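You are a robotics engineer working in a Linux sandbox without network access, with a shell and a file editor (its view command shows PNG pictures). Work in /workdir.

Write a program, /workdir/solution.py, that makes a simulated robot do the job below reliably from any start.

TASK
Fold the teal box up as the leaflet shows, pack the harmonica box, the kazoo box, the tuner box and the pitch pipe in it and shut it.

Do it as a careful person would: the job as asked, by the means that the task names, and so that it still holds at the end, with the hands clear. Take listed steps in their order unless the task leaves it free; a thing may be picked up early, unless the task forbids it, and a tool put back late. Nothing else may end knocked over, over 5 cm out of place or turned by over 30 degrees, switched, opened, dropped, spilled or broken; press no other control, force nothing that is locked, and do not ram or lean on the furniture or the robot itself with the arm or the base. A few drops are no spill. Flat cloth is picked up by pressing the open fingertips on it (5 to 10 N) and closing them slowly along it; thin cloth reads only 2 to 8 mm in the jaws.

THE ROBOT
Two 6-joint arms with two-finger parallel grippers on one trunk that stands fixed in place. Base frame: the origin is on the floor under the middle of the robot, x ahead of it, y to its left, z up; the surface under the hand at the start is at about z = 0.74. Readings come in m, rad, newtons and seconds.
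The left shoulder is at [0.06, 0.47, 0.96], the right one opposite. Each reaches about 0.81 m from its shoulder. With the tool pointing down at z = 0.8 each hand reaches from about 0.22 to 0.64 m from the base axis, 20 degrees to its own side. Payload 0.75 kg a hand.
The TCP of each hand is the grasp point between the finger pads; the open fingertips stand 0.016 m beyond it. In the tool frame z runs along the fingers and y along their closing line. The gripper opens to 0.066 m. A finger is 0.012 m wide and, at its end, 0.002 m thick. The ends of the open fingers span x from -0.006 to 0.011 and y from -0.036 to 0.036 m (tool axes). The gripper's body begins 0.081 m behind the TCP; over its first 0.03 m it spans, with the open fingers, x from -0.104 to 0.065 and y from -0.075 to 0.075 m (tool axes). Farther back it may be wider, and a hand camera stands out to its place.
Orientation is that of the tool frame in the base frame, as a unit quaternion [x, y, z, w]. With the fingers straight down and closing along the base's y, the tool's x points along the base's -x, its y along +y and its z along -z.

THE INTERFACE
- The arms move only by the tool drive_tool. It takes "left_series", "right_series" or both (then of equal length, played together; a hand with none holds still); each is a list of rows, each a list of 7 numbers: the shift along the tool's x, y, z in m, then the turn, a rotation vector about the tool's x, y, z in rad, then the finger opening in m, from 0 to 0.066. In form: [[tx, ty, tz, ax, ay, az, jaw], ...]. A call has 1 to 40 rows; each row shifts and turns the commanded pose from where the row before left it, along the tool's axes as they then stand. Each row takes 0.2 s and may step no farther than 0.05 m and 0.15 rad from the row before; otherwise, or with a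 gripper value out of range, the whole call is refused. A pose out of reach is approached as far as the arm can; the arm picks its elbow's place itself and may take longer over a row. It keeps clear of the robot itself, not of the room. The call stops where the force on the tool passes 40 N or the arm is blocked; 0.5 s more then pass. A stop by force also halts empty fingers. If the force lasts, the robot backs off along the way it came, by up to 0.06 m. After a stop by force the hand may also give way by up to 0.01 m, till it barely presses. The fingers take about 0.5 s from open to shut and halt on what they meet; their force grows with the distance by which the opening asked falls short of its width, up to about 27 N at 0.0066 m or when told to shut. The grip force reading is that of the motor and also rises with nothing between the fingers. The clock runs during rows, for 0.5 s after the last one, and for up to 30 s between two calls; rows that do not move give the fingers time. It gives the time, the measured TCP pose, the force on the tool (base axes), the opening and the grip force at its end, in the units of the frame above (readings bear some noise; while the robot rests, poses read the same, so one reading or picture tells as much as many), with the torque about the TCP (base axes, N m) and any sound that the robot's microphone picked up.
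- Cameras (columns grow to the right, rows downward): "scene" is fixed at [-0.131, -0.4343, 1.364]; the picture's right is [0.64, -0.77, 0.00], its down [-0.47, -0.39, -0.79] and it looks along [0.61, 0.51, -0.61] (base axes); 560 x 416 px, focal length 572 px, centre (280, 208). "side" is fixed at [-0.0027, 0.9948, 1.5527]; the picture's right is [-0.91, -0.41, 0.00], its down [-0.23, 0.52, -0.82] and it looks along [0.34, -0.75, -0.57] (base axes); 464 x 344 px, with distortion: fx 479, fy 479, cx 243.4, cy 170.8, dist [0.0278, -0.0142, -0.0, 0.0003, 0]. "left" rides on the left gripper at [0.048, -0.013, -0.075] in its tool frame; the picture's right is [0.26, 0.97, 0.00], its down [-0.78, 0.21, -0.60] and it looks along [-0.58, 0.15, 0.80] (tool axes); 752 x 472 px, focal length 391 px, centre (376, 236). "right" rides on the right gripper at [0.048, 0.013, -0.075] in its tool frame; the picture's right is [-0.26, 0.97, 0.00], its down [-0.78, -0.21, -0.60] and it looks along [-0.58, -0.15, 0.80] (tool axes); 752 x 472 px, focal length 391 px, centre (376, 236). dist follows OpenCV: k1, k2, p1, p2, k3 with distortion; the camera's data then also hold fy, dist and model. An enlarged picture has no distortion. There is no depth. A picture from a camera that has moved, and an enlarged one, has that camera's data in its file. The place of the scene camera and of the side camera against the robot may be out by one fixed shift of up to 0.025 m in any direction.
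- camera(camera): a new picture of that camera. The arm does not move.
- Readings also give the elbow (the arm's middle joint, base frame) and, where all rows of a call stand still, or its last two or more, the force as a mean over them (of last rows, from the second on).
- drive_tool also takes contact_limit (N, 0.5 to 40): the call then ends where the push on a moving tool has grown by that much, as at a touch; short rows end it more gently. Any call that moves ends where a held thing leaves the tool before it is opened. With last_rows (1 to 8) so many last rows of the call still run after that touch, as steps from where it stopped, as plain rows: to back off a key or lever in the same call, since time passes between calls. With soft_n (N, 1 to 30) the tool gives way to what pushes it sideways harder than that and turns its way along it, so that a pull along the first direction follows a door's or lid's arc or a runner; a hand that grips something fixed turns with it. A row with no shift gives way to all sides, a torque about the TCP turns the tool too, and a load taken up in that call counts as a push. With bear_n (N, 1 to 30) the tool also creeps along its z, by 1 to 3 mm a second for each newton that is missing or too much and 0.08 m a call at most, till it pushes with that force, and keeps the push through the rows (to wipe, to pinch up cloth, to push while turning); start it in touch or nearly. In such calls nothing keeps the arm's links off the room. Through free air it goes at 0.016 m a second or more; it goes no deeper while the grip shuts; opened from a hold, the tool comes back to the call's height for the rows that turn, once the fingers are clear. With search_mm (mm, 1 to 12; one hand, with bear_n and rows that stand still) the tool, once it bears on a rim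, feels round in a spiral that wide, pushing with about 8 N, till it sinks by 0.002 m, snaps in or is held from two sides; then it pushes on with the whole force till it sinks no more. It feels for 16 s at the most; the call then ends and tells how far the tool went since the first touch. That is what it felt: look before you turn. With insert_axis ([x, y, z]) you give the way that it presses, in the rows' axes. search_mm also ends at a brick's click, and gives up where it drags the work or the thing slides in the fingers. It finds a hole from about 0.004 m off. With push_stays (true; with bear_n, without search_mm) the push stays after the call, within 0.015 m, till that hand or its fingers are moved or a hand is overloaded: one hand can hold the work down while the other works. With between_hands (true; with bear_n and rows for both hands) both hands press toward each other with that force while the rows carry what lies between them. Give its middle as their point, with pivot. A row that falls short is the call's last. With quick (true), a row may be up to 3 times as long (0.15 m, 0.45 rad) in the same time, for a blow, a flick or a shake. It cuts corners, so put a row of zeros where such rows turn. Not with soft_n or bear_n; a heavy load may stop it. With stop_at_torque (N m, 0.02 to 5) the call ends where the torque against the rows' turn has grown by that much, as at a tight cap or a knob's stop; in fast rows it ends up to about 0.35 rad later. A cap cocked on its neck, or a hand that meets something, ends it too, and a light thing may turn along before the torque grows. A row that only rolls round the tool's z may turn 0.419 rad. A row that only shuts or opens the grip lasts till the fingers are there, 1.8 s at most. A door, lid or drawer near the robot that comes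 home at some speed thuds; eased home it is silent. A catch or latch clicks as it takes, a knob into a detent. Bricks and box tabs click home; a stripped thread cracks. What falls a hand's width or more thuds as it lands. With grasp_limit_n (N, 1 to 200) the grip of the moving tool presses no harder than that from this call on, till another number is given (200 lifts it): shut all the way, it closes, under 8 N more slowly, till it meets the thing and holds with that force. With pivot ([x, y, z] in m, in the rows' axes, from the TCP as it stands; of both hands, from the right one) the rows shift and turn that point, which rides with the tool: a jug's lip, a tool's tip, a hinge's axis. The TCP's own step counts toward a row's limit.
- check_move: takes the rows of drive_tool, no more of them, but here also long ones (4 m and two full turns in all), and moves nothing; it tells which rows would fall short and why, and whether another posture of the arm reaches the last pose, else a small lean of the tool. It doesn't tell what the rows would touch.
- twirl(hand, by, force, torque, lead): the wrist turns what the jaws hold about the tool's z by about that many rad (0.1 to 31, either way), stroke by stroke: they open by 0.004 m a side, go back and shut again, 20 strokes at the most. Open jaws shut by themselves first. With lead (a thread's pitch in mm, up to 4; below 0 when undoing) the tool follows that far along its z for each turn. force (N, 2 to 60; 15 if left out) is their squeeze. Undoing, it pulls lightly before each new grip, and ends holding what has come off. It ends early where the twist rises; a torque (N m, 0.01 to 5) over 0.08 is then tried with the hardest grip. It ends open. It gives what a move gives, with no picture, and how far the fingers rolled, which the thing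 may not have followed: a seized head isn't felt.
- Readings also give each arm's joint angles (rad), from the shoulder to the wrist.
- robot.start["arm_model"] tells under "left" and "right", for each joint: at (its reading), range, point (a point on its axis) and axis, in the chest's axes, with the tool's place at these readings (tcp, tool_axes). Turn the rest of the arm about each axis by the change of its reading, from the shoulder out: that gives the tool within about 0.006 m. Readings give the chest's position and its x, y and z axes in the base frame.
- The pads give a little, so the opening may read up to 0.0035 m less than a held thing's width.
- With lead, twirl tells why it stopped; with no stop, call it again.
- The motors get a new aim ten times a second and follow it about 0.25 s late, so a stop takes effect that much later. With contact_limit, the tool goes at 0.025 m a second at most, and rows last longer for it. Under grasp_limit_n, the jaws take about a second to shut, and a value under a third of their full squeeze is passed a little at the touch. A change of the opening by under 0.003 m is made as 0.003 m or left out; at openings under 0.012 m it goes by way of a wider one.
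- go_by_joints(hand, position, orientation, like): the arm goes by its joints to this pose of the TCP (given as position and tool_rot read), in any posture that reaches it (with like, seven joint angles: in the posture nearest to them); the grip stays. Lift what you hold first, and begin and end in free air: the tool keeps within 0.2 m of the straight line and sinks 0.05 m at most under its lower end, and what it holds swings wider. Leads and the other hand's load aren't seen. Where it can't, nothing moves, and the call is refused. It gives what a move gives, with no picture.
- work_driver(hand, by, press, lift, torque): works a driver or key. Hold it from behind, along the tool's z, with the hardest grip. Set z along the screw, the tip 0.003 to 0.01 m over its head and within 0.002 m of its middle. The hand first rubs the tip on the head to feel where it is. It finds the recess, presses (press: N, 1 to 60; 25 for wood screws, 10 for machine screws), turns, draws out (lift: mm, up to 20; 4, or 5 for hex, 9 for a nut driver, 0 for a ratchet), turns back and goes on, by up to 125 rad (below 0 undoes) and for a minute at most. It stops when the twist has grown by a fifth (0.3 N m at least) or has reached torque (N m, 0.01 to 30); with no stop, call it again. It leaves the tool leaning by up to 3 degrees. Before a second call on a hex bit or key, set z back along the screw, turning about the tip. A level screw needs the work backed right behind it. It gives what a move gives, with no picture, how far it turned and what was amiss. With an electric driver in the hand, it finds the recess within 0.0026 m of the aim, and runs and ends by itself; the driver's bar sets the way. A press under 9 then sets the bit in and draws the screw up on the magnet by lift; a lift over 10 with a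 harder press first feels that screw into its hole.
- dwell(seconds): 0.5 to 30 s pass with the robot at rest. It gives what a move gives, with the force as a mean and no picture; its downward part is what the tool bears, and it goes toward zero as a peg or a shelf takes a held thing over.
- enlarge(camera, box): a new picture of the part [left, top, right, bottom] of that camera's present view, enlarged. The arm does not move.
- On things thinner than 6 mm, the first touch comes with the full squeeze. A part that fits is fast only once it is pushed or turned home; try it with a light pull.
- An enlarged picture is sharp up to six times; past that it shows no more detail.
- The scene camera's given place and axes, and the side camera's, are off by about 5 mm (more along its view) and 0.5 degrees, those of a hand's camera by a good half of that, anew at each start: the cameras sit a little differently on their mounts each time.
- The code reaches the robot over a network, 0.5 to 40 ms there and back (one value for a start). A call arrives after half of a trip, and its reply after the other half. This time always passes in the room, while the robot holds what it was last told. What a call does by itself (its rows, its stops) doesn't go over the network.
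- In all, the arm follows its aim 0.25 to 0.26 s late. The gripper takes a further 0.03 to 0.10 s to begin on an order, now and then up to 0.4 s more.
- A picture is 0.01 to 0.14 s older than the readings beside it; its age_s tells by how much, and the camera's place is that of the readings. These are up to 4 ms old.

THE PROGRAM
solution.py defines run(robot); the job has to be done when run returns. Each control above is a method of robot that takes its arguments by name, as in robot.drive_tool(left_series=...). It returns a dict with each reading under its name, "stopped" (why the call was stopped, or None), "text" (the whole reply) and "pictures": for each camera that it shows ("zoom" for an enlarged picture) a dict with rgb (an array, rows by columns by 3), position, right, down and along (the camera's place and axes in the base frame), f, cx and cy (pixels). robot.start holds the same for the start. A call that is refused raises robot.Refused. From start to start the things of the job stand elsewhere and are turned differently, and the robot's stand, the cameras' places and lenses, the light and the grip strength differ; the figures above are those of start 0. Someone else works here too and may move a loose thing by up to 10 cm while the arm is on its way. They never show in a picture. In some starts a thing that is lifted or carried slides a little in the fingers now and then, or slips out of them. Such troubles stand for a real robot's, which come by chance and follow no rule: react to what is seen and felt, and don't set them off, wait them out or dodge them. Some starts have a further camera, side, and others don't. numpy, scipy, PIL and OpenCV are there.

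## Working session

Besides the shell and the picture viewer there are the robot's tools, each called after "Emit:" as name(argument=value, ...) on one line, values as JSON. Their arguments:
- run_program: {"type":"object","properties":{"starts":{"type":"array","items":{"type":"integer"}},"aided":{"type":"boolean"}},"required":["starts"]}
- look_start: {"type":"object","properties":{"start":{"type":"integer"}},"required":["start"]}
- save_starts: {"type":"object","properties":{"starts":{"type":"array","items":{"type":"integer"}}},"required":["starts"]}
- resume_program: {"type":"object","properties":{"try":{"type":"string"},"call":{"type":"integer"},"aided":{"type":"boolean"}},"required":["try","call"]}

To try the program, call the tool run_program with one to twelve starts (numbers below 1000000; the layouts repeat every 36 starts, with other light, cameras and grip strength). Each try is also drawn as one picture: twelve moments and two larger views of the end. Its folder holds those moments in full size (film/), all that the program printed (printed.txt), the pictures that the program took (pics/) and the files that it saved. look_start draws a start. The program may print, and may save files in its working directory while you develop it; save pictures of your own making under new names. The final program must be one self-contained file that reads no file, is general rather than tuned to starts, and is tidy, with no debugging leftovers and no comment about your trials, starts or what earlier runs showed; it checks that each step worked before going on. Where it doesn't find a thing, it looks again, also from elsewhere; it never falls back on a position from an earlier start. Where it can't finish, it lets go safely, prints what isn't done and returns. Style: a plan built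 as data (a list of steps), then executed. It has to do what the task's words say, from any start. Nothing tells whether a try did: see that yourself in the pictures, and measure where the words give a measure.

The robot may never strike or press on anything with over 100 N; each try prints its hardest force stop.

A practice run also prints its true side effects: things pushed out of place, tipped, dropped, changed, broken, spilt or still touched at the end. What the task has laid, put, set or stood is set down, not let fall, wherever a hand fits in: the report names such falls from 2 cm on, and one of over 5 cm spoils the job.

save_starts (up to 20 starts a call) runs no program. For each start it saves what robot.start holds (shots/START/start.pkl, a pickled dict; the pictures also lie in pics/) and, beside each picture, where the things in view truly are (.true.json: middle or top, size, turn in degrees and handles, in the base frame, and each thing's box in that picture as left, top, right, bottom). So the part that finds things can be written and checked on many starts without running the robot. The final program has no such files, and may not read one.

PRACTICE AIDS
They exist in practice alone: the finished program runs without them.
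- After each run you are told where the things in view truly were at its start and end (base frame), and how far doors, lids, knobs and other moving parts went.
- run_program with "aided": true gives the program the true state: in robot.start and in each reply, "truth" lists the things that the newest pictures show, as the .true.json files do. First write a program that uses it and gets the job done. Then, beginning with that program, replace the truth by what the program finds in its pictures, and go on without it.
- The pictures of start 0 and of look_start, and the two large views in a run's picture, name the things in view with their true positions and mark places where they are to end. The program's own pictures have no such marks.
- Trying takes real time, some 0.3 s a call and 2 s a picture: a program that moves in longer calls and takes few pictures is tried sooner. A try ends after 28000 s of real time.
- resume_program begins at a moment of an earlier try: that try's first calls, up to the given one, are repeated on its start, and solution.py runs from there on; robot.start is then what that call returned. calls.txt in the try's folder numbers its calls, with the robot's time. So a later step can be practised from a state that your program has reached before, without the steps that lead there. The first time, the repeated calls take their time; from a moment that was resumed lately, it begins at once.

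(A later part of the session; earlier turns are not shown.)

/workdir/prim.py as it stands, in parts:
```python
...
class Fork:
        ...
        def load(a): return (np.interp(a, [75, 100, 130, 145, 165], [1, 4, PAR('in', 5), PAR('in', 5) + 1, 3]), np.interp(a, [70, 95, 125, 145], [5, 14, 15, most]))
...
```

```bash
cd /workdir && cat prim.py && cat exp.py && cat mk.sh lg.sh
```

```text
def sin(deg): return np.sin(np.radians(deg))
def cos(deg): return np.cos(np.radians(deg))
def atan2(y, x): return np.degrees(np.arctan2(y, x))
def rest_after(angle): return max(0.0, 0.595 * (angle - 14.5))

class Frame:
    """A place on the table; coordinates in it are in mm."""
    def __init__(self, p, yaw):
        self.p, self.yaw, self.R = np.array([p[0], p[1], 0.74]), yaw, Rz(yaw)
    def at(self, x, y, z=0):
        return self.p + self.R @ np.array([x, y, z]) / 1000
    def local(self, p):
        return self.R.T @ (p - self.p) * 1000
    def sub(self, x, y, yaw):
        frame = Frame(self.at(x, y), self.yaw + yaw); frame.p[2] = self.p[2]
        return frame

def boxframe(b):
    t = b.truth['teal box']; return Frame(t['centre'], t['yaw'])

TAPER = 0.079
class Fork:
    """The open hand astride a crease. The frame's x points inward; lean > 0 tips the wrist inward."""
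    def __init__(self, b, hand, frame, flip, length=48.5, strip=0, need=1):
        self.b, self.hand, self.F, self.s, self.L, self.strip, self.need = b, hand, frame, flip, length, strip, need
    def rest(self, angle): return 2 * rest_after(angle / 2) if self.strip else rest_after(angle)
    def R(self, lean):
        return self.F.R @ Ry(lean) @ Rz(-90 * self.s) @ DOWN
    def mark(self, finger, u, z, lean, gap, jaw=None, push=(0, 0), pace=None):
        R = self.R(lean)
        return (tcp(self.F.at(u, 0, z), R, finger * self.s, gap / 1000), R, np.clip(gap if jaw is None else jaw, 0, 66) / 1000,
                self.F.R @ [push[0], 0, -push[1]], pace)
    def gap(self): return self.b.last[self.hand + '_finger_gap'] * 1000
    def grip(self): return self.b.last[self.hand + '_grip_force']
    def tip(self, finger): return self.F.local(tip(self.b, self.hand, finger * self.s))[[0, 2]]
    def go(self, *marks, **k): return self.b.move(self.hand, *marks, **k)
    def st(self, tag):
        f = lambda s: ','.join('%.1f' % x for x in self.tip(s))
        if tag[0]=='*' or tag in('rest',) or PAR('v',0): state(self.b, tag, extra='' if tag=='rest' else 'out %s in %s gap %.1f grip %.1f F %s' % (f(-1), f(1), self.gap(), self.grip(), ','.join('%.0f' % x for x in self.F.R.T @ self.b.last[self.hand + '_ft_force'])))
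        if self.b.local and tag[0] == '*': self.b.view(self.F.at(0,0,40),self.F.yaw+90,0,0.19,tag)
    def face(self, angle, r):
        r = r - self.strip
        return np.array([-self.strip * cos(angle / 2) - r * cos(angle) - 1.5 * sin(angle),
                         1.5 + self.strip * sin(angle / 2) + r * sin(angle) - 1.5 * cos(angle)])
    def span(self, u, angle, lean):
        """Opening at which the outer finger touches the panel, the inner one standing at u."""
        d = self.face(angle, np.linspace(0, self.L, 100)) - [[u], [3.5]]
        depth, width = np.array([sin(lean), cos(lean)]) @ d, np.array([-cos(lean), sin(lean)]) @ d
        return (width - TAPER * depth)[depth >= min(0, depth[-1])].max()
    def lean_for(self, u, angle, depth):
        d = self.face(angle, self.L) - [u, 3.5]
        return atan2(d[1], -d[0]) - np.degrees(np.arcsin(min(1, depth / np.hypot(*d))))
    def stand(self, u, lean, gap, press, high=None, aside=0):
        if high: self.b.travel(self.hand, self.mark(1, u - aside, high, lean, gap))
        if aside: self.go(self.mark(1, u - aside, 14, lean, gap))
        self.go(self.mark(1, u, 11, lean, gap)); self.b.settle(self.hand)
        self.go(self.mark(1, u, 3.5, lean, gap, pace=0.004), self.mark(1, u, 3.5, lean, gap, push=(0, press)))
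        self.F.p[2] += np.clip(self.tip(1)[1] - 3.2, -4, 4) / 1000
        self.go(self.mark(1, u, 3.5, lean, gap, push=(0, press)))
        return press + np.clip(press + 6 - self.b.last[self.hand + '_ft_force'][2], -5, 5)
    def stroke(self, start, goal, high=None, aside=0, press=PAR('press',17)):
        press *= self.need
        edge = self.face(start, self.L); depth = max(edge[1] - 3.5, -1)
        lean0 = np.interp(start, [2, 12], [PAR('lean0',-2.3), 0])
        press = self.stand(61 + edge[0], lean0, 66, press, high, aside); self.st('stand')
        u = self.tip(1)[0]
        g = self.span(u, start, lean0)
        self.go(*[self.mark(1, u, 3.5, lean0, max(j, g), j, (2, press)) for j in (62.9, g - 3, g - 6.1, g - np.interp(start, [12, 30], [9.2, 6.1]))], grasp_limit_n=self.need * np.interp(start, [3, 12, 30], [10, 7, PAR('sq',6)])); self.st('touch')
        self.F = self.F.sub(self.tip(-1)[0] - (u - g + 0.7) if start < 25 else self.tip(1)[0] - u, 0, 0)
        u = self.tip(1)[0]
        angles = np.r_[np.arange(start, goal, 2), goal]
        leans = np.array([self.lean_for(u, a, depth) for a in angles])
        leans -= (leans[0] - lean0) * np.clip(1 - (angles - start) / 30, 0, 1)
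        way = [(a, l, self.span(u, a, l)) for a, l in zip(angles, leans)]
        way = way[:next((i for i, (a, l, g) in enumerate(way) if l > 42 or a > l + 86), len(way))]
        cost = np.cumsum([0] + [max(abs(w1[1] - w0[1]) / PAR('dl', 4), (w1[0] - w0[0]) / PAR('da', 6)) for w0, w1 in zip(way, way[1:])])
        rows = np.array([np.interp(np.linspace(0, cost[-1], int(np.ceil(cost[-1])) + 1)[1:], cost, c) for c in np.array(way).T]).T
        self.go(*[self.mark(1, u, 3.5, l, g, g - np.interp(a, [30, 70, 110], [16, 8, 3]), (2, press + 0.05 * l), 0.04) for a, l, g in rows])
        self.st('*fold %.0f' % way[-1][0])
        rest = self.rest(way[-1][0]); back = [w for w in way[::-3] if w[0] >= rest - 8]; u = self.tip(1)[0]
        self.go(*[self.mark(1, u, 3.5, l, min(66, g + 2), None, (0, np.interp(a, [rest, rest + 20], [3, 8]))) for a, l, g in back],
                self.mark(1, u, 11, back[-1][1], min(66, back[-1][2] + 4)))
        if self.b.arm[self.hand].lost:
            self.go((None, None, OPEN)); rise(self.b, self.hand, 0.03); self.b.sync(self.hand)
        self.st('rest')
        return rest
    def lay(self, start, goal, depth=PAR('depth',9), most=PAR('most',20)):
        """Take the panel by its edge, bear down on it and lay it over."""
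        r, edge = self.L - depth, self.face(start, self.L)
        lean0 = max(-10, start - 86)
        def lean(a): return np.clip(a - 84, lean0, np.interp(a, [150, 170], [42, 20]))
        def on(a, push, gap=2): return self.mark(-1, *self.face(a, r + np.interp(a, [110, 140], [0, PAR('out', 0)])), lean(a), gap, gap if gap > 2 else 0, push)
        def load(a): return (np.interp(a, [75, 100, 130, 145, 165], [1, 4, PAR('in', 5), PAR('in', 5) + 1, 3]), np.interp(a, [70, 95, 125, 145], [5, 14, 15, most]))
        self.go(self.mark(0, edge[0] + 3, self.L + 14, lean0, 36), self.mark(0, self.face(start, r)[0] + 1.5, self.face(start, r)[1], lean0, 30)); self.b.settle(self.hand)
        self.go(on(start, (0, 0)), on(start, (0, 0)), grasp_limit_n=200); self.st('*grip')
        self.go(*[on(a, load(a)) for a in np.linspace(start, 132, 14)]); self.st('*swung')
        self.go(*[on(a, load(a), np.interp(a, [132, 138], [6, 15])) for a in np.linspace(132, goal, 10)]); self.st('*laid')
        rest = self.rest(goal)
        def ease(a): return np.array(load(a)) * np.interp(a, [rest, rest + 25, goal], [0.2, 0.65, 0.8]) * [0, 1]
        self.go(*[on(a, ease(a), 15) for a in np.linspace(goal, 134, 5)], on(132, ease(132)), on(132, ease(132)))
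        self.go(*[on(a, ease(a)) for a in np.linspace(132, rest, 12)])
        self.go(self.mark(0, *self.face(rest, r), lean(rest), 36), self.mark(0, 0, self.L + 14, 0, 36)); self.st('*rest')
        return rest

def prod(b, hand, P, z, push=0, tilt=None, pace=None, roll=0):
    """The shut fingertips on a point, leaning as much as the reach asks."""
    d = (P - b.arm[hand].shoulder)[:2]
    if tilt is None: tilt = np.clip(np.degrees(np.arcsin(np.clip((np.hypot(*d) - 0.57) / 0.2, 0, 1))), 0, 36)
    R = Rz(atan2(d[1], d[0])) @ Ry(-tilt) @ Rz(roll) @ DOWN
    return tcp(P + UP * z / 1000, R), R, 0, -push * UP, pace

def hold(b, hand, P, push, high=70, **k):
    b.travel(hand, prod(b, hand, P, high, **k))
    b.move(hand, prod(b, hand, P, 11, **k)); b.settle(hand)
    b.move(hand, prod(b, hand, P, 4, pace=0.004, **k), prod(b, hand, P, 4, push, **k))

def rise(b, hand, by=0.07):
    b.move(hand, (None, None, None, np.zeros(3)), (b.arm[hand].target()[0] + by * UP,))

def drag(b, box, goal):
    """Press on the floor of the blank and draw it over the table."""
    hold(b, 'left', box.p, 12)
    b.move('left', *[prod(b, 'left', box.p + u * (goal - box.p), 4, 12) for u in np.linspace(0, 1, 12)[1:]])
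    rise(b, 'left')

def carry(b, box, goal, angle, sx=-1):
    """Take a raised side and set the box elsewhere."""
    fork = lambda F: Fork(b, 'left', F.sub(96.5 * sx, 0, 90 + 90 * sx), -sx)
    def on(F, r, gap, lift=0):
        f = fork(F); u, z = f.face(angle, r)
        return f.mark(0, u + 1.5, z + lift, angle - 90, gap)
    b.travel('left', on(box, 75, 36)); b.move('left', on(box, 55, 36)); b.settle('left')
    b.move('left', on(box, 24, 36), on(box, 24, 0), on(box, 24, 0), grasp_limit_n=200); state(b, 'held')
    way = [Frame(box.p + u * (goal.p - box.p), box.yaw + u * (goal.yaw - box.yaw)) for u in np.linspace(0, 1, 9)]
    b.move('left', *[on(F, 24, 0, 3) for F in way], on(goal, 24, 0), step=0.015)
    b.move('left', on(goal, 24, 36), on(goal, 24, 36), on(goal, 75, 36)); state(b, 'carried')

def ear(b, box, sx, sy, side, start, goal, flip, r=PAR('er',35), up=PAR('eup',29)):
    """Grip an ear from above and swing it in."""
    def on(a, gap, higher=0):
        def axes(s, a):
            u, inward = np.array([sx * cos(s), 0, sin(s)]), np.array([-sx * sin(s), 0, cos(s)])
            return u, np.array([0, sy * cos(a), 0]) + sin(a) * inward
        s = np.interp(a, [start, 70], [side, min(side + 3, 86)])
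        u, x = axes(np.interp(a, [start, 70], [87, s]), min(a, PAR('most', 145)))
        R = box.R @ np.array([flip * x, np.cross(-u, flip * x), -u]).T
        u, out = axes(s, a)
        return tcp(box.at(*([sx * 96.5, sy * 73.3, 1.5 + higher] + up * u + r * out)), R), R, gap / 1000
    b.travel('left', on(start, 36, 45)); b.move('left', on(start, 36, 24)); b.settle('left')
    lift = PAR('lift', 4)
    b.move('left', on(start, 36, -3), on(start, 36), on(start, 0), on(start, 0), on(start, 0, lift), grasp_limit_n=200); state(b, 'ear held')
    for part in np.split(np.linspace(start, goal, 24), 3):
        b.move('left', *[on(a, 0, lift) for a in part]); state(b, 'swing %.0f' % part[-1])
    rest = rest_after(goal)
    b.move('left', *[on(a, 0, lift) for a in np.linspace(goal, rest, 10)]); state(b, 'back')
    b.move('left', on(rest, 0), on(rest, 26), on(rest, 26), on(rest, 26, 45)); state(b, 'ear rest')

def chain(wall, top, inner, r):
    """Outer face of the front wall, the wall top and the inner wall up to r, in the front's section."""
    p, points = np.array([0, 1.5]), []
    for angle, length in ((wall, 48.1), (wall + top, 6.9), (wall + top + inner, r)):
        along, out = np.array([-cos(angle), sin(angle)]), np.array([-sin(angle), -cos(angle)])
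        points += [p + 1.5 * out + u * length * along for u in np.linspace(0, 1, 25)]
        p = p + length * along
    return np.array(points)

def prebend(b, now):
    A = lambda: Fork(b, 'left', boxframe(b).sub(0, -124.6, 90), 1, 53.7)
    both = lambda: now(b, 'wall top') + now(b, 'inner wall')
    A().stroke(0, 40, high=80)
    for k in range(6):
        A().stroke(both(), 88)
        if both() > 36: break
    rise(b, 'left', 0.08)

def roll_over(b, box, now, x=PAR('x', -62)):
    """The right fingertips take the front up and over while the left hand holds the floor down."""
    R = box.R @ Rx(-25) @ Rz(-90) @ DOWN
    stand = lambda z, push=0, pace=None: (tcp(box.at(PAR('ax', -45), PAR('ay', 15), z), R), R, 0, -push * UP, pace)
    b.travel('left', stand(90)); b.move('left', stand(11)); b.settle('left'); b.move('left', stand(4, pace=0.004), stand(4, 20))
    F = box.sub(x, -76.5, 90)
    def on(u, z, tilt, push=(0, 0), corner=1):
        R = F.R @ Rz(-PAR('aim', 12)) @ Ry(-tilt) @ Rz(180) @ DOWN
        return F.at(u, 0, z) - R @ [0.002 + 0.005 * corner, 0, 0.016], R, 0, F.R @ [push[0], 0, -push[1]]
    def under(wall, top, inner, depth, tilt, inward=0, down=0):
        total = wall + top + inner
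        slope = min(180 - total, 73 + tilt)
        corner = np.sign(180 - tilt - total)
        return on(*(chain(wall, top, inner, 46.8)[-1] - (depth + 5 - 5 * corner) * np.array([cos(slope), sin(slope)])), tilt, (inward, down), corner)
    def follow(keys):
        keys = np.array(keys, float)
        for k0, k1 in zip(keys, keys[1:]):
            b.move('right', *[under(*(k0 + u * (k1 - k0))) for u in np.linspace(0, 1, 7)[1:]]); state(b, 'up %d,%d' % tuple(k1[:2]), 'right'); b.view(F.at(0, 0, 40), F.yaw + 90, 0, 0.25)
    fw = PAR('fw', 88)
    for k in range(3):
        wall, top = now(b, 'front wall'), now(b, 'wall top')
        edge = chain(wall, top, 0, 46.8)[-1]
        depth = min(PAR('deep', 20), edge[1] - 6)
        if k == 0: b.travel('right', on(edge[0] - 14, 70, 25))
        b.move('right', on(edge[0] - 14, edge[1] - depth, 25)); b.settle('right')
        first = (wall, top, 0, depth, 25, 0, 0)
        b.move('right', under(*first)); state(b, 'wedge', 'right')
        if depth > 17: break
        peak = (42, top + 18, 8, depth, 30, 2, -1)
        follow([first, (wall + 14, top + 19, 9, depth, 28, 2, -2), peak, (16, top + 2, 0, depth, 25, 0, 0)])
        b.move('right', on(*(chain(16, top, 0, 46.8)[-1] - [20, depth]), 25)); state(b, 'eased')
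    follow([first, (wall + 26, top + 16, 6, depth, 32, 4, -1), (fw, top + 16, 6, depth, 45, 4, 0), (fw, 55, 9, depth, 43, 3, 4), (fw + 1, 86, 10, depth, 40, 1, 8)])

def curl(b, box, r=PAR('r',30)):
    f = Fork(b, 'left', box.sub(PAR('cx', 62), -76.5, 90), PAR('cflip',1))
    #        inner, lean, clear, push in, push down
    keys = np.array([(8, -6, 8, 0, 0), (18, -4, 5, 0, 7), (32, 0, -2, 0, 8), (52, 9, -4, 0, 6)], float)
    def on(k, higher=0):
        inner, lean, clear, inward, down = k
        P = chain(90, 90, inner, r); P[-1, 1] = max(P[-1, 1], 14); d = (P - P[-1]).T
        depth, width = np.array([sin(lean), cos(lean)]) @ d, np.array([-cos(lean), sin(lean)]) @ d
        span = (width - TAPER * depth)[depth >= -1].max()
        return f.mark(1, P[-1, 0], P[-1, 1] + higher, lean, span + max(clear, 0), span + clear, (inward, down))
    p, R = b.arm['left'].target()
    f.go((None, None, None, np.zeros(3)), (box.at(-30, 45, 85),), (box.at(62, 45, 90),), (box.at(62, 20, 100), f.R(5), 0.04)); state(b, 'unanchored')
    f.go(on(keys[0], 35), on(keys[0], 14)); b.settle('left'); f.go(on(keys[0])); f.st('*above')
    for k0, k1 in zip(keys, keys[1:]):
        stop = f.go(*[on(k0 + u * (k1 - k0)) for u in np.linspace(0, 1, 6)[1:]], grasp_limit_n=200); f.st('*%d' % k1[0])
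        if stop: break
        if k1[0] == 32:
            rise(b, 'right', 0.012); b.move('right', (b.arm['right'].target()[0] + box.R @ [-0.02, -0.07, 0.04],)); b.travel('right', PARK['right']); f.st('*alone')
    l0, l1, low = PAR('l0', 16), PAR('l1', 5), PAR('low', 8)
    def astride(lean, gap, z, jaw, down=0):
        depth = (51 - z) / cos(lean) - gap * sin(lean)
        u = -1.5 + (gap + TAPER * depth) * cos(lean) - depth * sin(lean)
        return f.mark(1, u, z, lean, gap, jaw, (0, down))
    for k in range(int(PAR('n', 5))):
        g = f.gap()
        f.go(astride(l0, g + 3, low, g + 3), astride(l0, g + 3, low, g + 3)); f.st('*seated')
        f.go(*[astride(l0 + (l1 - l0) * u, max(9, g - 12 * u), low + PAR('lf', 4) * u, 0) for u in np.linspace(0, 1, 7)]); f.st('*shut')
        if f.gap() < 12: break
    f.go(astride(l1, f.gap(), low + 2, 0), astride(l0, f.gap(), low, 0, 6)); f.st('*seat')
    p, R = b.arm['left'].target()
    f.go((p, R, 0.016, np.zeros(3)), (p, R, 0.03), (None, R, 0.05), (p + 0.07 * UP, f.R(0))); f.st('*off')

def fingertip(b, hand, box, P, tilt=None, push=(0, 0, 0), pace=None, aim=None):
    """The shut fingers with their lowest corner on a point of the box, reaching over from their own side."""
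    p = box.at(*P); d = (p - b.arm[hand].shoulder)[:2]
    if tilt is None: tilt = np.clip(np.degrees(np.arcsin(np.clip((np.hypot(*d) - 0.56) / 0.2, 0, 1))), 8, 45)
    if aim is None: aim = atan2(d[1], d[0]) - box.yaw
    R = box.R @ Rz(aim) @ Ry(-tilt) @ DOWN
    return p - R @ [0.007, 0, 0.016], R, 0, box.R @ push, pace

def pin(b, box, x, y=-73, z=51, force=15):
    on = lambda dz, f=0, pace=None: fingertip(b, 'right', box, (x, y, z + dz), 40, (0, 0, -f), pace, 75)
    b.travel('right', on(max(40, 90 - z))); b.move('right', on(8)); b.settle('right')
    b.move('right', on(0, pace=0.004), on(0, force)); state(b, 'pinned', 'right')

def unpin(b, by=0.07):
    rise(b, 'right', by); b.travel('right', PARK['right'])

def carry_front(b, box, goal):
    def on(F, z, gap):
        return Fork(b, 'left', F.sub(0, -73, 90), 1).mark(0, 0, z, 0, gap)
    b.travel('left', on(box, 85, 40)); b.move('left', on(box, 60, 40)); b.settle('left')
    b.move('left', on(box, 26, 40), on(box, 26, 0), on(box, 26, 0), grasp_limit_n=200); state(b, 'held')
    way = [Frame(box.p + u * (goal.p - box.p), box.yaw + u * (goal.yaw - box.yaw)) for u in np.linspace(0, 1, 9)]
    b.move('left', *[on(F, 28, 0) for F in way], on(goal, 26, 0), step=0.015)
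    b.move('left', on(goal, 26, 40), on(goal, 26, 40), on(goal, 85, 40)); state(b, 'carried')

def wing(b, sx, now):
    n = ('left', 'right')[sx > 0] + ' lid wing'
    A = lambda: Fork(b, 'left', boxframe(b).sub(92.5 * sx, 211, 90 + 90 * sx), -sx, 39.5, need=1.1)
    A().stroke(0, PAR('g0',40), high=80)
    for k in range(5):
        if k == 1 and now(b, n) < 3: raise RuntimeError('no lift')
        A().stroke(now(b, n), 125)
        if now(b, n) > 50: break
    else: raise RuntimeError('wing')
    A().lay(now(b, n), PAR('wgoal', 166)); rise(b, 'left', 0.03)

def flap(b, now):
    A = lambda: Fork(b, 'left', boxframe(b).sub(0, 267.5, -90), PAR('fflip', -1), 39.8, need=1.3)
    A().stroke(0, PAR('g0',40), high=80)
    for k in range(4):
        A().stroke(now(b, 'lid flap'), 86)
        if now(b, 'lid flap') > 36: break
    rise(b, 'left', 0.08)

def back(wall, lid, flap, r, off=1.5):
    """A point r along the flap, off from its middle toward its outer face, in the box's Y and Z."""
    along = lambda a: np.array([cos(a), sin(a)])
    return np.array([76.5, 1.5]) + 48 * along(wall) + 143 * along(wall + lid) + r * along(wall + lid + flap) + off * along(wall + lid + flap - 90)

def between(keys, n):
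    keys = np.array(keys, float)
    return [k0 + u * (k1 - k0) for k0, k1 in zip(keys, keys[1:]) for u in np.arange(1, n + 1) / n]

def raise_back(b, box, flap):
    on_floor = lambda z, f=0, pace=None: fingertip(b, 'right', box, (-40, -5, z), 28, (0, 0, -f), pace, 90)
    b.travel('right', on_floor(90)); b.move('right', on_floor(11)); b.settle('right'); b.move('right', on_floor(3, pace=0.004), on_floor(3, 15)); state(b, 'floor', 'right')
    f = Fork(b, 'left', box.sub(40, 0, -90), -1)
    def on(wall, lid, bent, gap, r=20, lean=None):
        y, z = back(wall, lid, bent, r, 0)
        return f.mark(0, -y, z, min(27, wall + lid + bent - 90), gap)
    held = max(flap, 58)
    y, z = back(0, 0, flap, 22, 0)
    b.travel('left', f.mark(0, -y, 90, -25, 50)); b.move('left', f.mark(0, -y, 55, -25, 50)); b.settle('left')
    b.move('left', f.mark(0, -y + 3, 22, -25, 50), on(0, 0, held, 0), on(0, 0, held, 0), grasp_limit_n=200); f.st('*grip')
    def behind(wall, lid, bent, clear=0):
        y, z = back(wall, lid, bent, 20, 1.5 + clear)
        return f.mark(-1, -y, z, 0, 40)
    b.move('left', *[on(*w, 0) for w in between([(0, 0, held), (22, 10, flap + 4), (45, 9, flap)], 6)], holding=True); f.st('*up')
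    b.move('left', behind(45, 9, flap), *[behind(*w) for w in between([(45, 9, flap), (90, 9, flap + 2)], 8)]); f.st('*up')
    b.move('left', *[behind(*w) for w in between([(90, 9, flap + 2), (42, 0, flap)], 8)], behind(42, 0, flap, 12)); f.st('*down')
    rise(b, 'left', 0.04)
    b.travel('left', PARK['left']); unpin(b, 0.09)

GOODS = {'tuner box': (62, 44, 22, -46, 30), 'pitch pipe': (48, 48, 19, -46, -33), 'kazoo box': (100, 30, 22, 7, 2), 'harmonica box': (108, 34, 23, 53, 2)}
def pack(b, box, name):
    length, width, height, x, y = GOODS[name]
    t, arm = b.truth[name], b.arm['right']
    d = np.array(t['centre']) - arm.shoulder
    heading = atan2(d[1], d[0])
    yaw = heading - 90 if 'pipe' in name else (t['yaw'] - heading + 70) % 180 - 70 + heading - 90
    here, there = Frame(t['centre'], yaw), box.sub(x, y, 0)
    here.p[2], there.p[2] = 0.748, 0.743
    def on(F, z, gap, pace=None, along=0):
        R = F.R @ Rx(tilt) @ Rz(90) @ DOWN
        return tcp(F.at(0, 0, 8 + z), R) - R[:, 2] * along / 1000, R, min(66, gap) / 1000, None, pace
    for tilt in range(0, 36, 3):
        try:
            for F in (here, there):
                for z in (0, 70): arm.posture(*on(F, z, 0)[:2]); p, R = on(F, z, 0)[:2]; arm.ik(p + 0.008 * unit(p - arm.shoulder), R, arm.posture(p, R))
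            break
        except Unreachable: pass
    b.travel('right', on(here, 70, width + 24)); b.move('right', on(here, 25, width + 24)); b.settle('right')
    b.move('right', on(here, 0, width + 24), on(here, 0, 0), on(here, 0, 0), grasp_limit_n=200)
    state(b, '%s tilt %d gap %.1f' % (name, tilt, 1000 * b.last['right_finger_gap']))
    b.move('right', on(here, 70, 0), holding=True); b.travel('right', on(there, 75, 0)); b.move('right', on(there, 30, 0), holding=True); b.settle('right')
    b.move('right', on(there, 5, 0, 0.012), on(there, 0, 0, 0.003), holding=True)
    b.move('right', on(there, 0, width + 5), on(there, 0, width + 5), on(there, 25, width + 5, 0.012), on(there, 80, width + 5))
    t = b.truth[name]; log('   at', boxframe(b).local(np.array(t['centre'])).round(0), round(t['yaw'] - box.yaw), 'tilt', t['tilt'])

def shut(b, box, wall, flap, x=-25):
    def left(P, push=(0, 0, 0), pace=None):
        R = box.R @ Rx(-40) @ Rz(90) @ DOWN
        return box.at(*P) - R @ [0.002, 0, 0.016], R, 0, box.R @ push, pace
    def right(P, push=(0, 0, 0), pace=None, tilt=40):
        R = box.R @ Rx(tilt) @ Rz(90) @ DOWN
        return box.at(*P) - R @ [0.002, 0, 0.016], R, 0, box.R @ push, pace
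    def off(heading, axis): return 1.5 + 5 * abs(cos(heading - 90 - (axis - 90)))
    def at_left(wall, lid, bent, clear=0): return left((55, *back(wall, lid, bent, 18, 1.5 + 5 * abs(sin(wall + lid + bent - 140)) + clear)))
    def at_right(wall, lid, bent, r, clear=0, push=(0, 0, 0), more=0): return right((x, *back(wall, lid, bent, r, 1.5 + 5 * abs(sin(wall + lid + bent - 220)) + clear) + [more, 0]), push)
    def see(tag, h): state(b, tag, h); b.view(box.at(0, 20, 90), box.yaw + 180, 0, 0.36, tag)
    pin(b, box, 0)
    start = at_left(wall, 0, flap, 25)
    b.travel('left', (start[0] + 0.06 * UP, *start[1:3])); b.move('left', start); b.settle('left')
    keys = [(wall, 0, flap), (90, 8, flap + 2), (91, 30, flap + 2), (91, 50, flap + 2)]
    b.move('left', at_left(*keys[0]))
    for k in range(3):
        b.move('left', *[at_left(*w) for w in between(keys[k:k + 2], 6)]); see('over', 'left')
    b.move('right', (None, None, None, np.zeros(3)), right((0, -100, 70)), right((x, -110, 165)), at_right(*keys[-1], 22, 14)); b.settle('right')
    b.move('right', at_right(*keys[-1], 22), at_right(91, 53, flap + 2, 22)); see('both', 'right')
    b.move('left', at_left(*keys[-1], 20), left((55, 60, 165)), left((20, 110, 80)), left((x, 100, 36))); b.settle('left'); see('behind', 'left')
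    b.move('left', left((x, 81, 36), pace=0.006)); see('stop', 'left')
    top, more = PAR('top', 110), np.zeros(2)
    def tuck(w): return left((x, 81 - more[0], 36), (0, -w[3], 0)), at_right(*w[:3], 22, 0, (0, w[3], w[4]), more[1])
    keys = [(91, 53, flap + 2, 0, 0), (90, 57, 65, 4, -4), (90, 63, 90, 7, -3), (90, 68, top, 8, -1), (90, 78, top - 8, 7, -1)]
    for k in range(4):
        b.both(*zip(*[tuck(w) for w in between(keys[k:k + 2], 5)])); see('tuck', 'right')
        for _ in range(3 if k in (1, 2) else 0):
            lag = [box.local(tip(b, 'left'))[1] - 81, back(*keys[k + 1][:3], 22, 5)[0] - box.local(tip(b, 'right'))[1]]
            log('   lag', np.round(lag, 1))
            if sum(lag) < 1.5: break
            more = np.clip(more + np.clip(lag, -3, 6), -5, 16)
            b.both(*zip(tuck(keys[k + 1]))); state(b, 'more', 'right')
    y, z = back(90, 78, 98, 22, 16)
    b.both([left((x, 81, 36))], [right((x, y, z + 3))]); see('let go', 'right')
    b.move('right', right((x, y - 3, 100)), right((0, -45, 100), tilt=25), right((0, -45, 82), tilt=25), right((0, -48, 53), (0, 0, -3), 0.008, 25)); see('pressed', 'right')
    b.move('left', left((x, 100, 36)), left((0, 110, 100))); rise(b, 'right'); b.travel('left', PARK['left']); b.travel('right', PARK['right']); see('SHUT', None)

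def sweep(b, box, sx, start, goal=PAR('eg', 166), r=38):
    """Push a back ear round with the shut fingertips."""
    R = box.R @ DOWN
    def on(a, z=33, clear=0):
        along, out = np.array([-sx * sin(a), cos(a)]), np.array([sx * cos(a), sin(a)])
        return tcp(box.at(*(np.array([96.5 * sx, 73.3]) + r * along + (12 + clear) * out), z), R), R, 0
    b.travel('left', on(start, 85, 7)); b.move('left', on(start, 56, 7)); b.settle('left')
    b.move('left', on(start, 33, 7), *[on(a) for a in np.linspace(start, goal, 2 + int((goal - start) / 9))]); state(b, 'swept', 'left')
    b.move('left', *[on(a) for a in np.linspace(goal, 82, 8)], on(82, 85)); state(b, 'rest')
PARK={'right':([0.33,-0.2,0.93],DOWN,0.0),'left':([0.30,0.42,1.0],DOWN,0.066)}
def now(b,n): return b.truth['teal box '+n]['now']
def look(b,tag):
    b.cam('side'); b.zoom(boxframe(b).at(0,60,40),0.55,'scene'); state(b,tag)
def run(robot):
    b=Dev(robot)
    for h in HANDS: b.sync(h)
    b.cam('side'); b.cam('scene')
    state(b,'EARS')
    pin(b,boxframe(b),20)
    for sx in (-1,1): sweep(b,boxframe(b),sx,now(b,('left','right')[sx>0]+' back ear'))
    b.travel('left',PARK['left']); unpin(b)
    wing(b,-1,now); wing(b,1,now); flap(b,now)
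    b.travel('left',PARK['left']); look(b,'WINGS')
    carry(b,boxframe(b),Frame((0.36,0.09),-20),89); b.travel('left',PARK['left'])
    raise_back(b,boxframe(b),now(b,'lid flap')); look(b,'RAISED')
    for n in GOODS: pack(b,boxframe(b),n)
    b.travel('right',PARK['right']); look(b,'PACKED')
    shut(b,boxframe(b),now(b,'back wall'),now(b,'lid flap')); look(b,'END')
cat core.py dev.py prim.py exp.py > solution.py
OMP_NUM_THREADS=1 OPENBLAS_NUM_THREADS=1 python3 lsim.py ${1:-2} ${2:-0}
d=$(ls -d runs/* | tail -1); echo $d; cut -c1-${1:-190} $d/log.txt; tail -4 $d/printed.txt | cut -c1-300
```

```bash
cd /workdir && ls runs | tail -8 && cat runs/038_start2/log.txt | cut -c1-170 | tail -70; awk 'NR%12==0' runs/038_start2/calls.txt | tail -30 | cut -c1-100; nproc; free -g
```

```text
031_start2
032_start2
033_start2
034_start2
035_start2
036_start2
037_start2
038_start2
486 EARS box 430,120,0 LS=89 LB=77 RB=76 
494 pinned RS=90 FW=90 WT=80 IW=99  tip 20.7 -69.0 55.4 F 2 1 21
503 swept LB=162  tip -74.4 41.5 34.1 F 7 -6 -2
506 rest LB=84 
514 swept RB=164  tip 78.6 42.2 36.2 F -14 10 2
517 rest RB=84 
546 *fold 40 LW=40 out -29.9,26.4 in 19.5,4.1 gap 54.2 grip 10.8 F -9,4,28
548 rest LW=15 
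STOP stopped in row 11 (left hand): the force on the tool passed its limit at 40 N (the readings are from after the stop); the commanded pose is now the measured one
562 *fold 79 LW=68 out -19.6,31.6 in 20.8,4.4 gap 48.8 grip 2.7 F 8,-2,3
567 rest box 434,120,-1 LW=33 
578 *fold 111 LW=114 out 5.6,21.9 in 26.3,4.4 gap 27.2 grip 0.1 F -10,3,33
582 rest LW=58 
586 *grip box 431,120,-1 LW=69 out -15.5,28.8 in -12.3,29.4 gap 3.2 grip 22.3 F 6,-2,-2
590 *swung box 427,121,-1 LW=144 out 17.9,18.7 in 20.7,16.2 gap 3.7 grip 22.6 F -12,4,14
592 *laid LW=169 out 24.8,6.8 in 34.8,2.1 gap 11.0 grip 0.1 F -2,1,27
599 *rest box 423,120,-1 LW=91 out -20.7,53.6 in 15.3,53.4 gap 36.0 grip 0.0 F 10,-4,-5
622 *fold 40 RW=41 out -31.0,26.5 in 21.8,3.7 gap 57.5 grip 9.3 F -11,4,25
624 rest RW=15 
638 *fold 81 RW=83 out -10.7,34.9 in 23.5,4.8 gap 45.5 grip 6.1 F -8,1,26
642 rest box 420,121,-1 RW=37 
651 *fold 125 RW=140 out 13.1,16.4 in 26.8,5.2 gap 17.7 grip 0.0 F -6,-0,22
655 rest RW=71 
661 *grip RW=79 out -10.0,27.7 in -8.1,28.1 gap 2.0 grip 22.8 F 15,-4,2
664 *swung box 415,123,-1 RW=143 out 27.0,17.6 in 30.0,15.0 gap 4.0 grip 22.9 F -8,2,14
667 *laid box 411,124,0 RW=167 out 37.6,7.5 in 49.5,2.3 gap 13.0 grip 0.2 F 4,-1,18
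674 *rest box 414,128,-2 RW=94 out -17.5,52.7 in 18.5,52.9 gap 36.0 grip 0.1 F 12,-3,1
696 *fold 40 box 415,132,-2 FL=40 out -30.1,26.5 in 20.0,4.2 gap 54.8 grip 11.9 F -5,-9,33
699 rest FL=14 
STOP stopped in row 12 (left hand): the held thing left the tool; the commanded pose is now the measured one
715 *fold 80 FL=91 out -6.0,32.2 in 25.4,5.0 gap 41.5 grip 0.1 F 2,0,5
720 rest FL=43 
723 WINGS box 415,131,-2 LS=89 RS=89 FW=90 LB=84 RB=84 WT=80 IW=99 FL=43 LW=91 RW=94 
731 held 
735 carried box 360,88,-20 
748 floor  tip -40.7 -1.0 6.1 F -1 -3 18
755 *grip FL=57 out -281.6,19.1 in -279.9,20.2 gap 2.0 grip 23.0 F 2,-15,7
758 *up BW=40 LID=13 FL=44 out -197.8,169.9 in -195.8,169.6 gap 2.0 grip 23.6 F -4,-15,-1
760 *up BW=9 LID=-2 out -38.0,200.0 in 2.0,200.0 gap 40.0 grip 0.1 F -9,-16,-4
763 *down FL=47 out -235.3,150.0 in -195.3,150.1 gap 40.0 grip 0.2 F 0,8,3
771 RAISED box 360,88,-21 LS=89 RS=89 FW=90 BW=9 LB=84 RB=84 WT=80 IW=98 LID=-2 FL=47 LW=91 RW=94 
780 tuner box tilt 21 gap 42.5 
   at [-47.  28.  14.] -90 tilt 0
798 pitch pipe tilt 6 gap 0.0 
   at [ 258. -191.   17.] -65 tilt 0
818 kazoo box tilt 15 gap 28.5 
   at [ 9.  0. 14.] -90 tilt 0
837 harmonica box tilt 21 gap 33.3 box 363,91,-21 
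   at [52. -0. 14.] -90 tilt 0
852 PACKED box 364,90,-20 LS=89 RS=89 FW=90 BW=9 LB=84 RB=84 WT=80 IW=98 LID=-2 FL=47 LW=91 RW=94 
858 pinned  tip 1.8 -70.1 54.3 F -1 5 15
868 over BW=84 LB=89 LID=12 FL=59  tip 54.8 42.4 205.0 F -12 7 1
870 over BW=90 LID=26 FL=65  tip 55.9 -15.3 180.8 F -10 6 3
872 over LID=44  tip 52.9 -57.5 143.9 F -10 8 4
879 both RB=90 FL=67  tip -25.5 -63.9 132.3 F 1 2 5
885 behind LID=46  tip -25.2 100.4 36.5 F 10 -5 -8
886 stop  tip -24.3 82.7 37.7 F -4 3 0
888 tuck LID=50 FL=79  tip -25.4 -64.6 114.3 F 1 1 6
889 tuck LID=53 FL=96  tip -25.7 -60.0 100.0 F 1 -1 6
   lag [ 0.6 -4.5]
891 tuck box 354,62,-14 BW=62 LB=87 RB=87 LID=27 FL=51  tip -26.8 -26.0 88.1 F -5 -8 6
   lag [-6.6 -3.5]
892 tuck  tip -26.6 -31.4 65.1 F 2 -0 3
893 let go BW=54  tip -28.9 -49.8 62.5 F 6 10 -10
896 pressed  tip -1.4 -25.3 45.4 F 1 2 4
906 SHUT box 354,62,-14 LS=89 RS=89 FW=90 BW=48 LB=86 RB=86 WT=81 IW=98 LID=27 FL=51 LW=91 RW=94 
906 END box 354,62,-14 LS=89 RS=89 FW=90 BW=48 RF=90 LB=86 RB=86 WT=81 IW=98 LID=27 FL=51 LW=91 RW=94 
624 601.8 s drive_tool
636 607.8 s drive_tool
648 625.3 s drive_tool
660 641.5 s drive_tool
672 651.2 s drive_tool
684 659.9 s drive_tool
696 673.6 s drive_tool
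708 682.8 s drive_tool
720 700.5 s drive_tool
732 714.6 s drive_tool
744 723.5 s camera
756 733.2 s check_move
768 745.2 s check_move
780 752.6 s check_move
792 764.1 s check_move
804 776.6 s check_move
816 785.4 s check_move
828 795.0 s check_move
840 803.1 s check_move
852 810.4 s check_move
864 818.0 s check_move
876 825.0 s check_move
888 834.4 s check_move
900 842.4 s check_move
912 851.6 s camera
924 861.1 s check_move
936 871.6 s check_move
948 879.1 s check_move
960 887.7 s check_move
972 897.4 s check_move
2
               total        used        free      shared  buff/cache   available
Mem:               3           0           3           0           0           3
Swap:              0           0           0
```

```bash
cd /workdir && sed -n 742,748p runs/038_start2/calls.txt; sed -n 910,916p runs/038_start2/calls.txt; ls runs/038_start2 runs/038_start2/pics runs/038_start2/film; cat runs/038_start2/printed.txt | tail -20 | cut -c1-400; python3 -c "
import json,glob
for f in glob.glob('shots/2/pics/*scene.true.json'):
    for t in json.load(open(f))['things']:
        if 'teal box ' not in t['name']: print(t)
"
```

```text
742 721.7 s check_move
743 723.4 s drive_tool
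744 723.5 s camera
745 723.5 s enlarge
746 723.6 s check_move
747 727.1 s drive_tool
748 727.1 s check_move
910 848.5 s check_move
911 851.6 s drive_tool
912 851.6 s camera
913 851.6 s enlarge
914 851.7 s check_move
915 854.6 s drive_tool
916 854.7 s check_move
runs/038_start2:
calls.txt
film
film.png
log.txt
pics
printed.txt
solution.py

runs/038_start2/film:
00_480s.png
01_486s.png
02_511s.png
03_573s.png
04_604s.png
05_639s.png
06_672s.png
07_711s.png
08_748s.png
09_833s.png
10_877s.png
11_906s.png

runs/038_start2/pics:
1040_side.json
1040_side.png
1041_zoom.json
1041_zoom.png
551_side.json
551_side.png
552_scene.json
552_scene.png
802_side.json
802_side.png
803_zoom.json
803_zoom.png
857_side.json
857_side.png
858_zoom.json
858_zoom.png
973_side.json
973_side.png
974_zoom.json
974_zoom.png
{'name': 'teal box', 'centre': [0.399, 0.106, 0.741], 'size': [0.193, 0.153, 0.003], 'yaw': 19.0, 'tilt': 0, 'foot_top_z': [0.74, 0.743], 'box': [211, 204, 311, 271]}
{'name': 'harmonica box', 'centre': [0.383, -0.19, 0.759], 'size': [0.108, 0.034, 0.023], 'yaw': -88.0, 'tilt': 0, 'foot_top_z': [0.748, 0.771], 'box': [272, 130, 288, 163]}
{'name': 'kazoo box', 'centre': [0.456, -0.186, 0.759], 'size': [0.1, 0.03, 0.022], 'yaw': -85.0, 'tilt': 0, 'foot_top_z': [0.748, 0.77], 'box': [245, 131, 259, 161]}
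{'name': 'tuner box', 'centre': [0.309, -0.195, 0.759], 'size': [0.062, 0.044, 0.022], 'yaw': -91.0, 'tilt': 0, 'foot_top_z': [0.748, 0.77], 'box': [299, 136, 318, 158]}
{'name': 'pitch pipe', 'centre': [0.533, -0.181, 0.757], 'size': [0.048, 0.048, 0.019], 'yaw': -86.0, 'tilt': 0, 'foot_top_z': [0.748, 0.767], 'box': [214, 137, 233, 153]}
{'name': 'goods board', 'centre': [0.423, -0.188, 0.744], 'size': [0.13, 0.3, 0.008], 'yaw': -86.0, 'tilt': 0, 'foot_top_z': [0.74, 0.748], 'box': [205, 133, 322, 169]}
```

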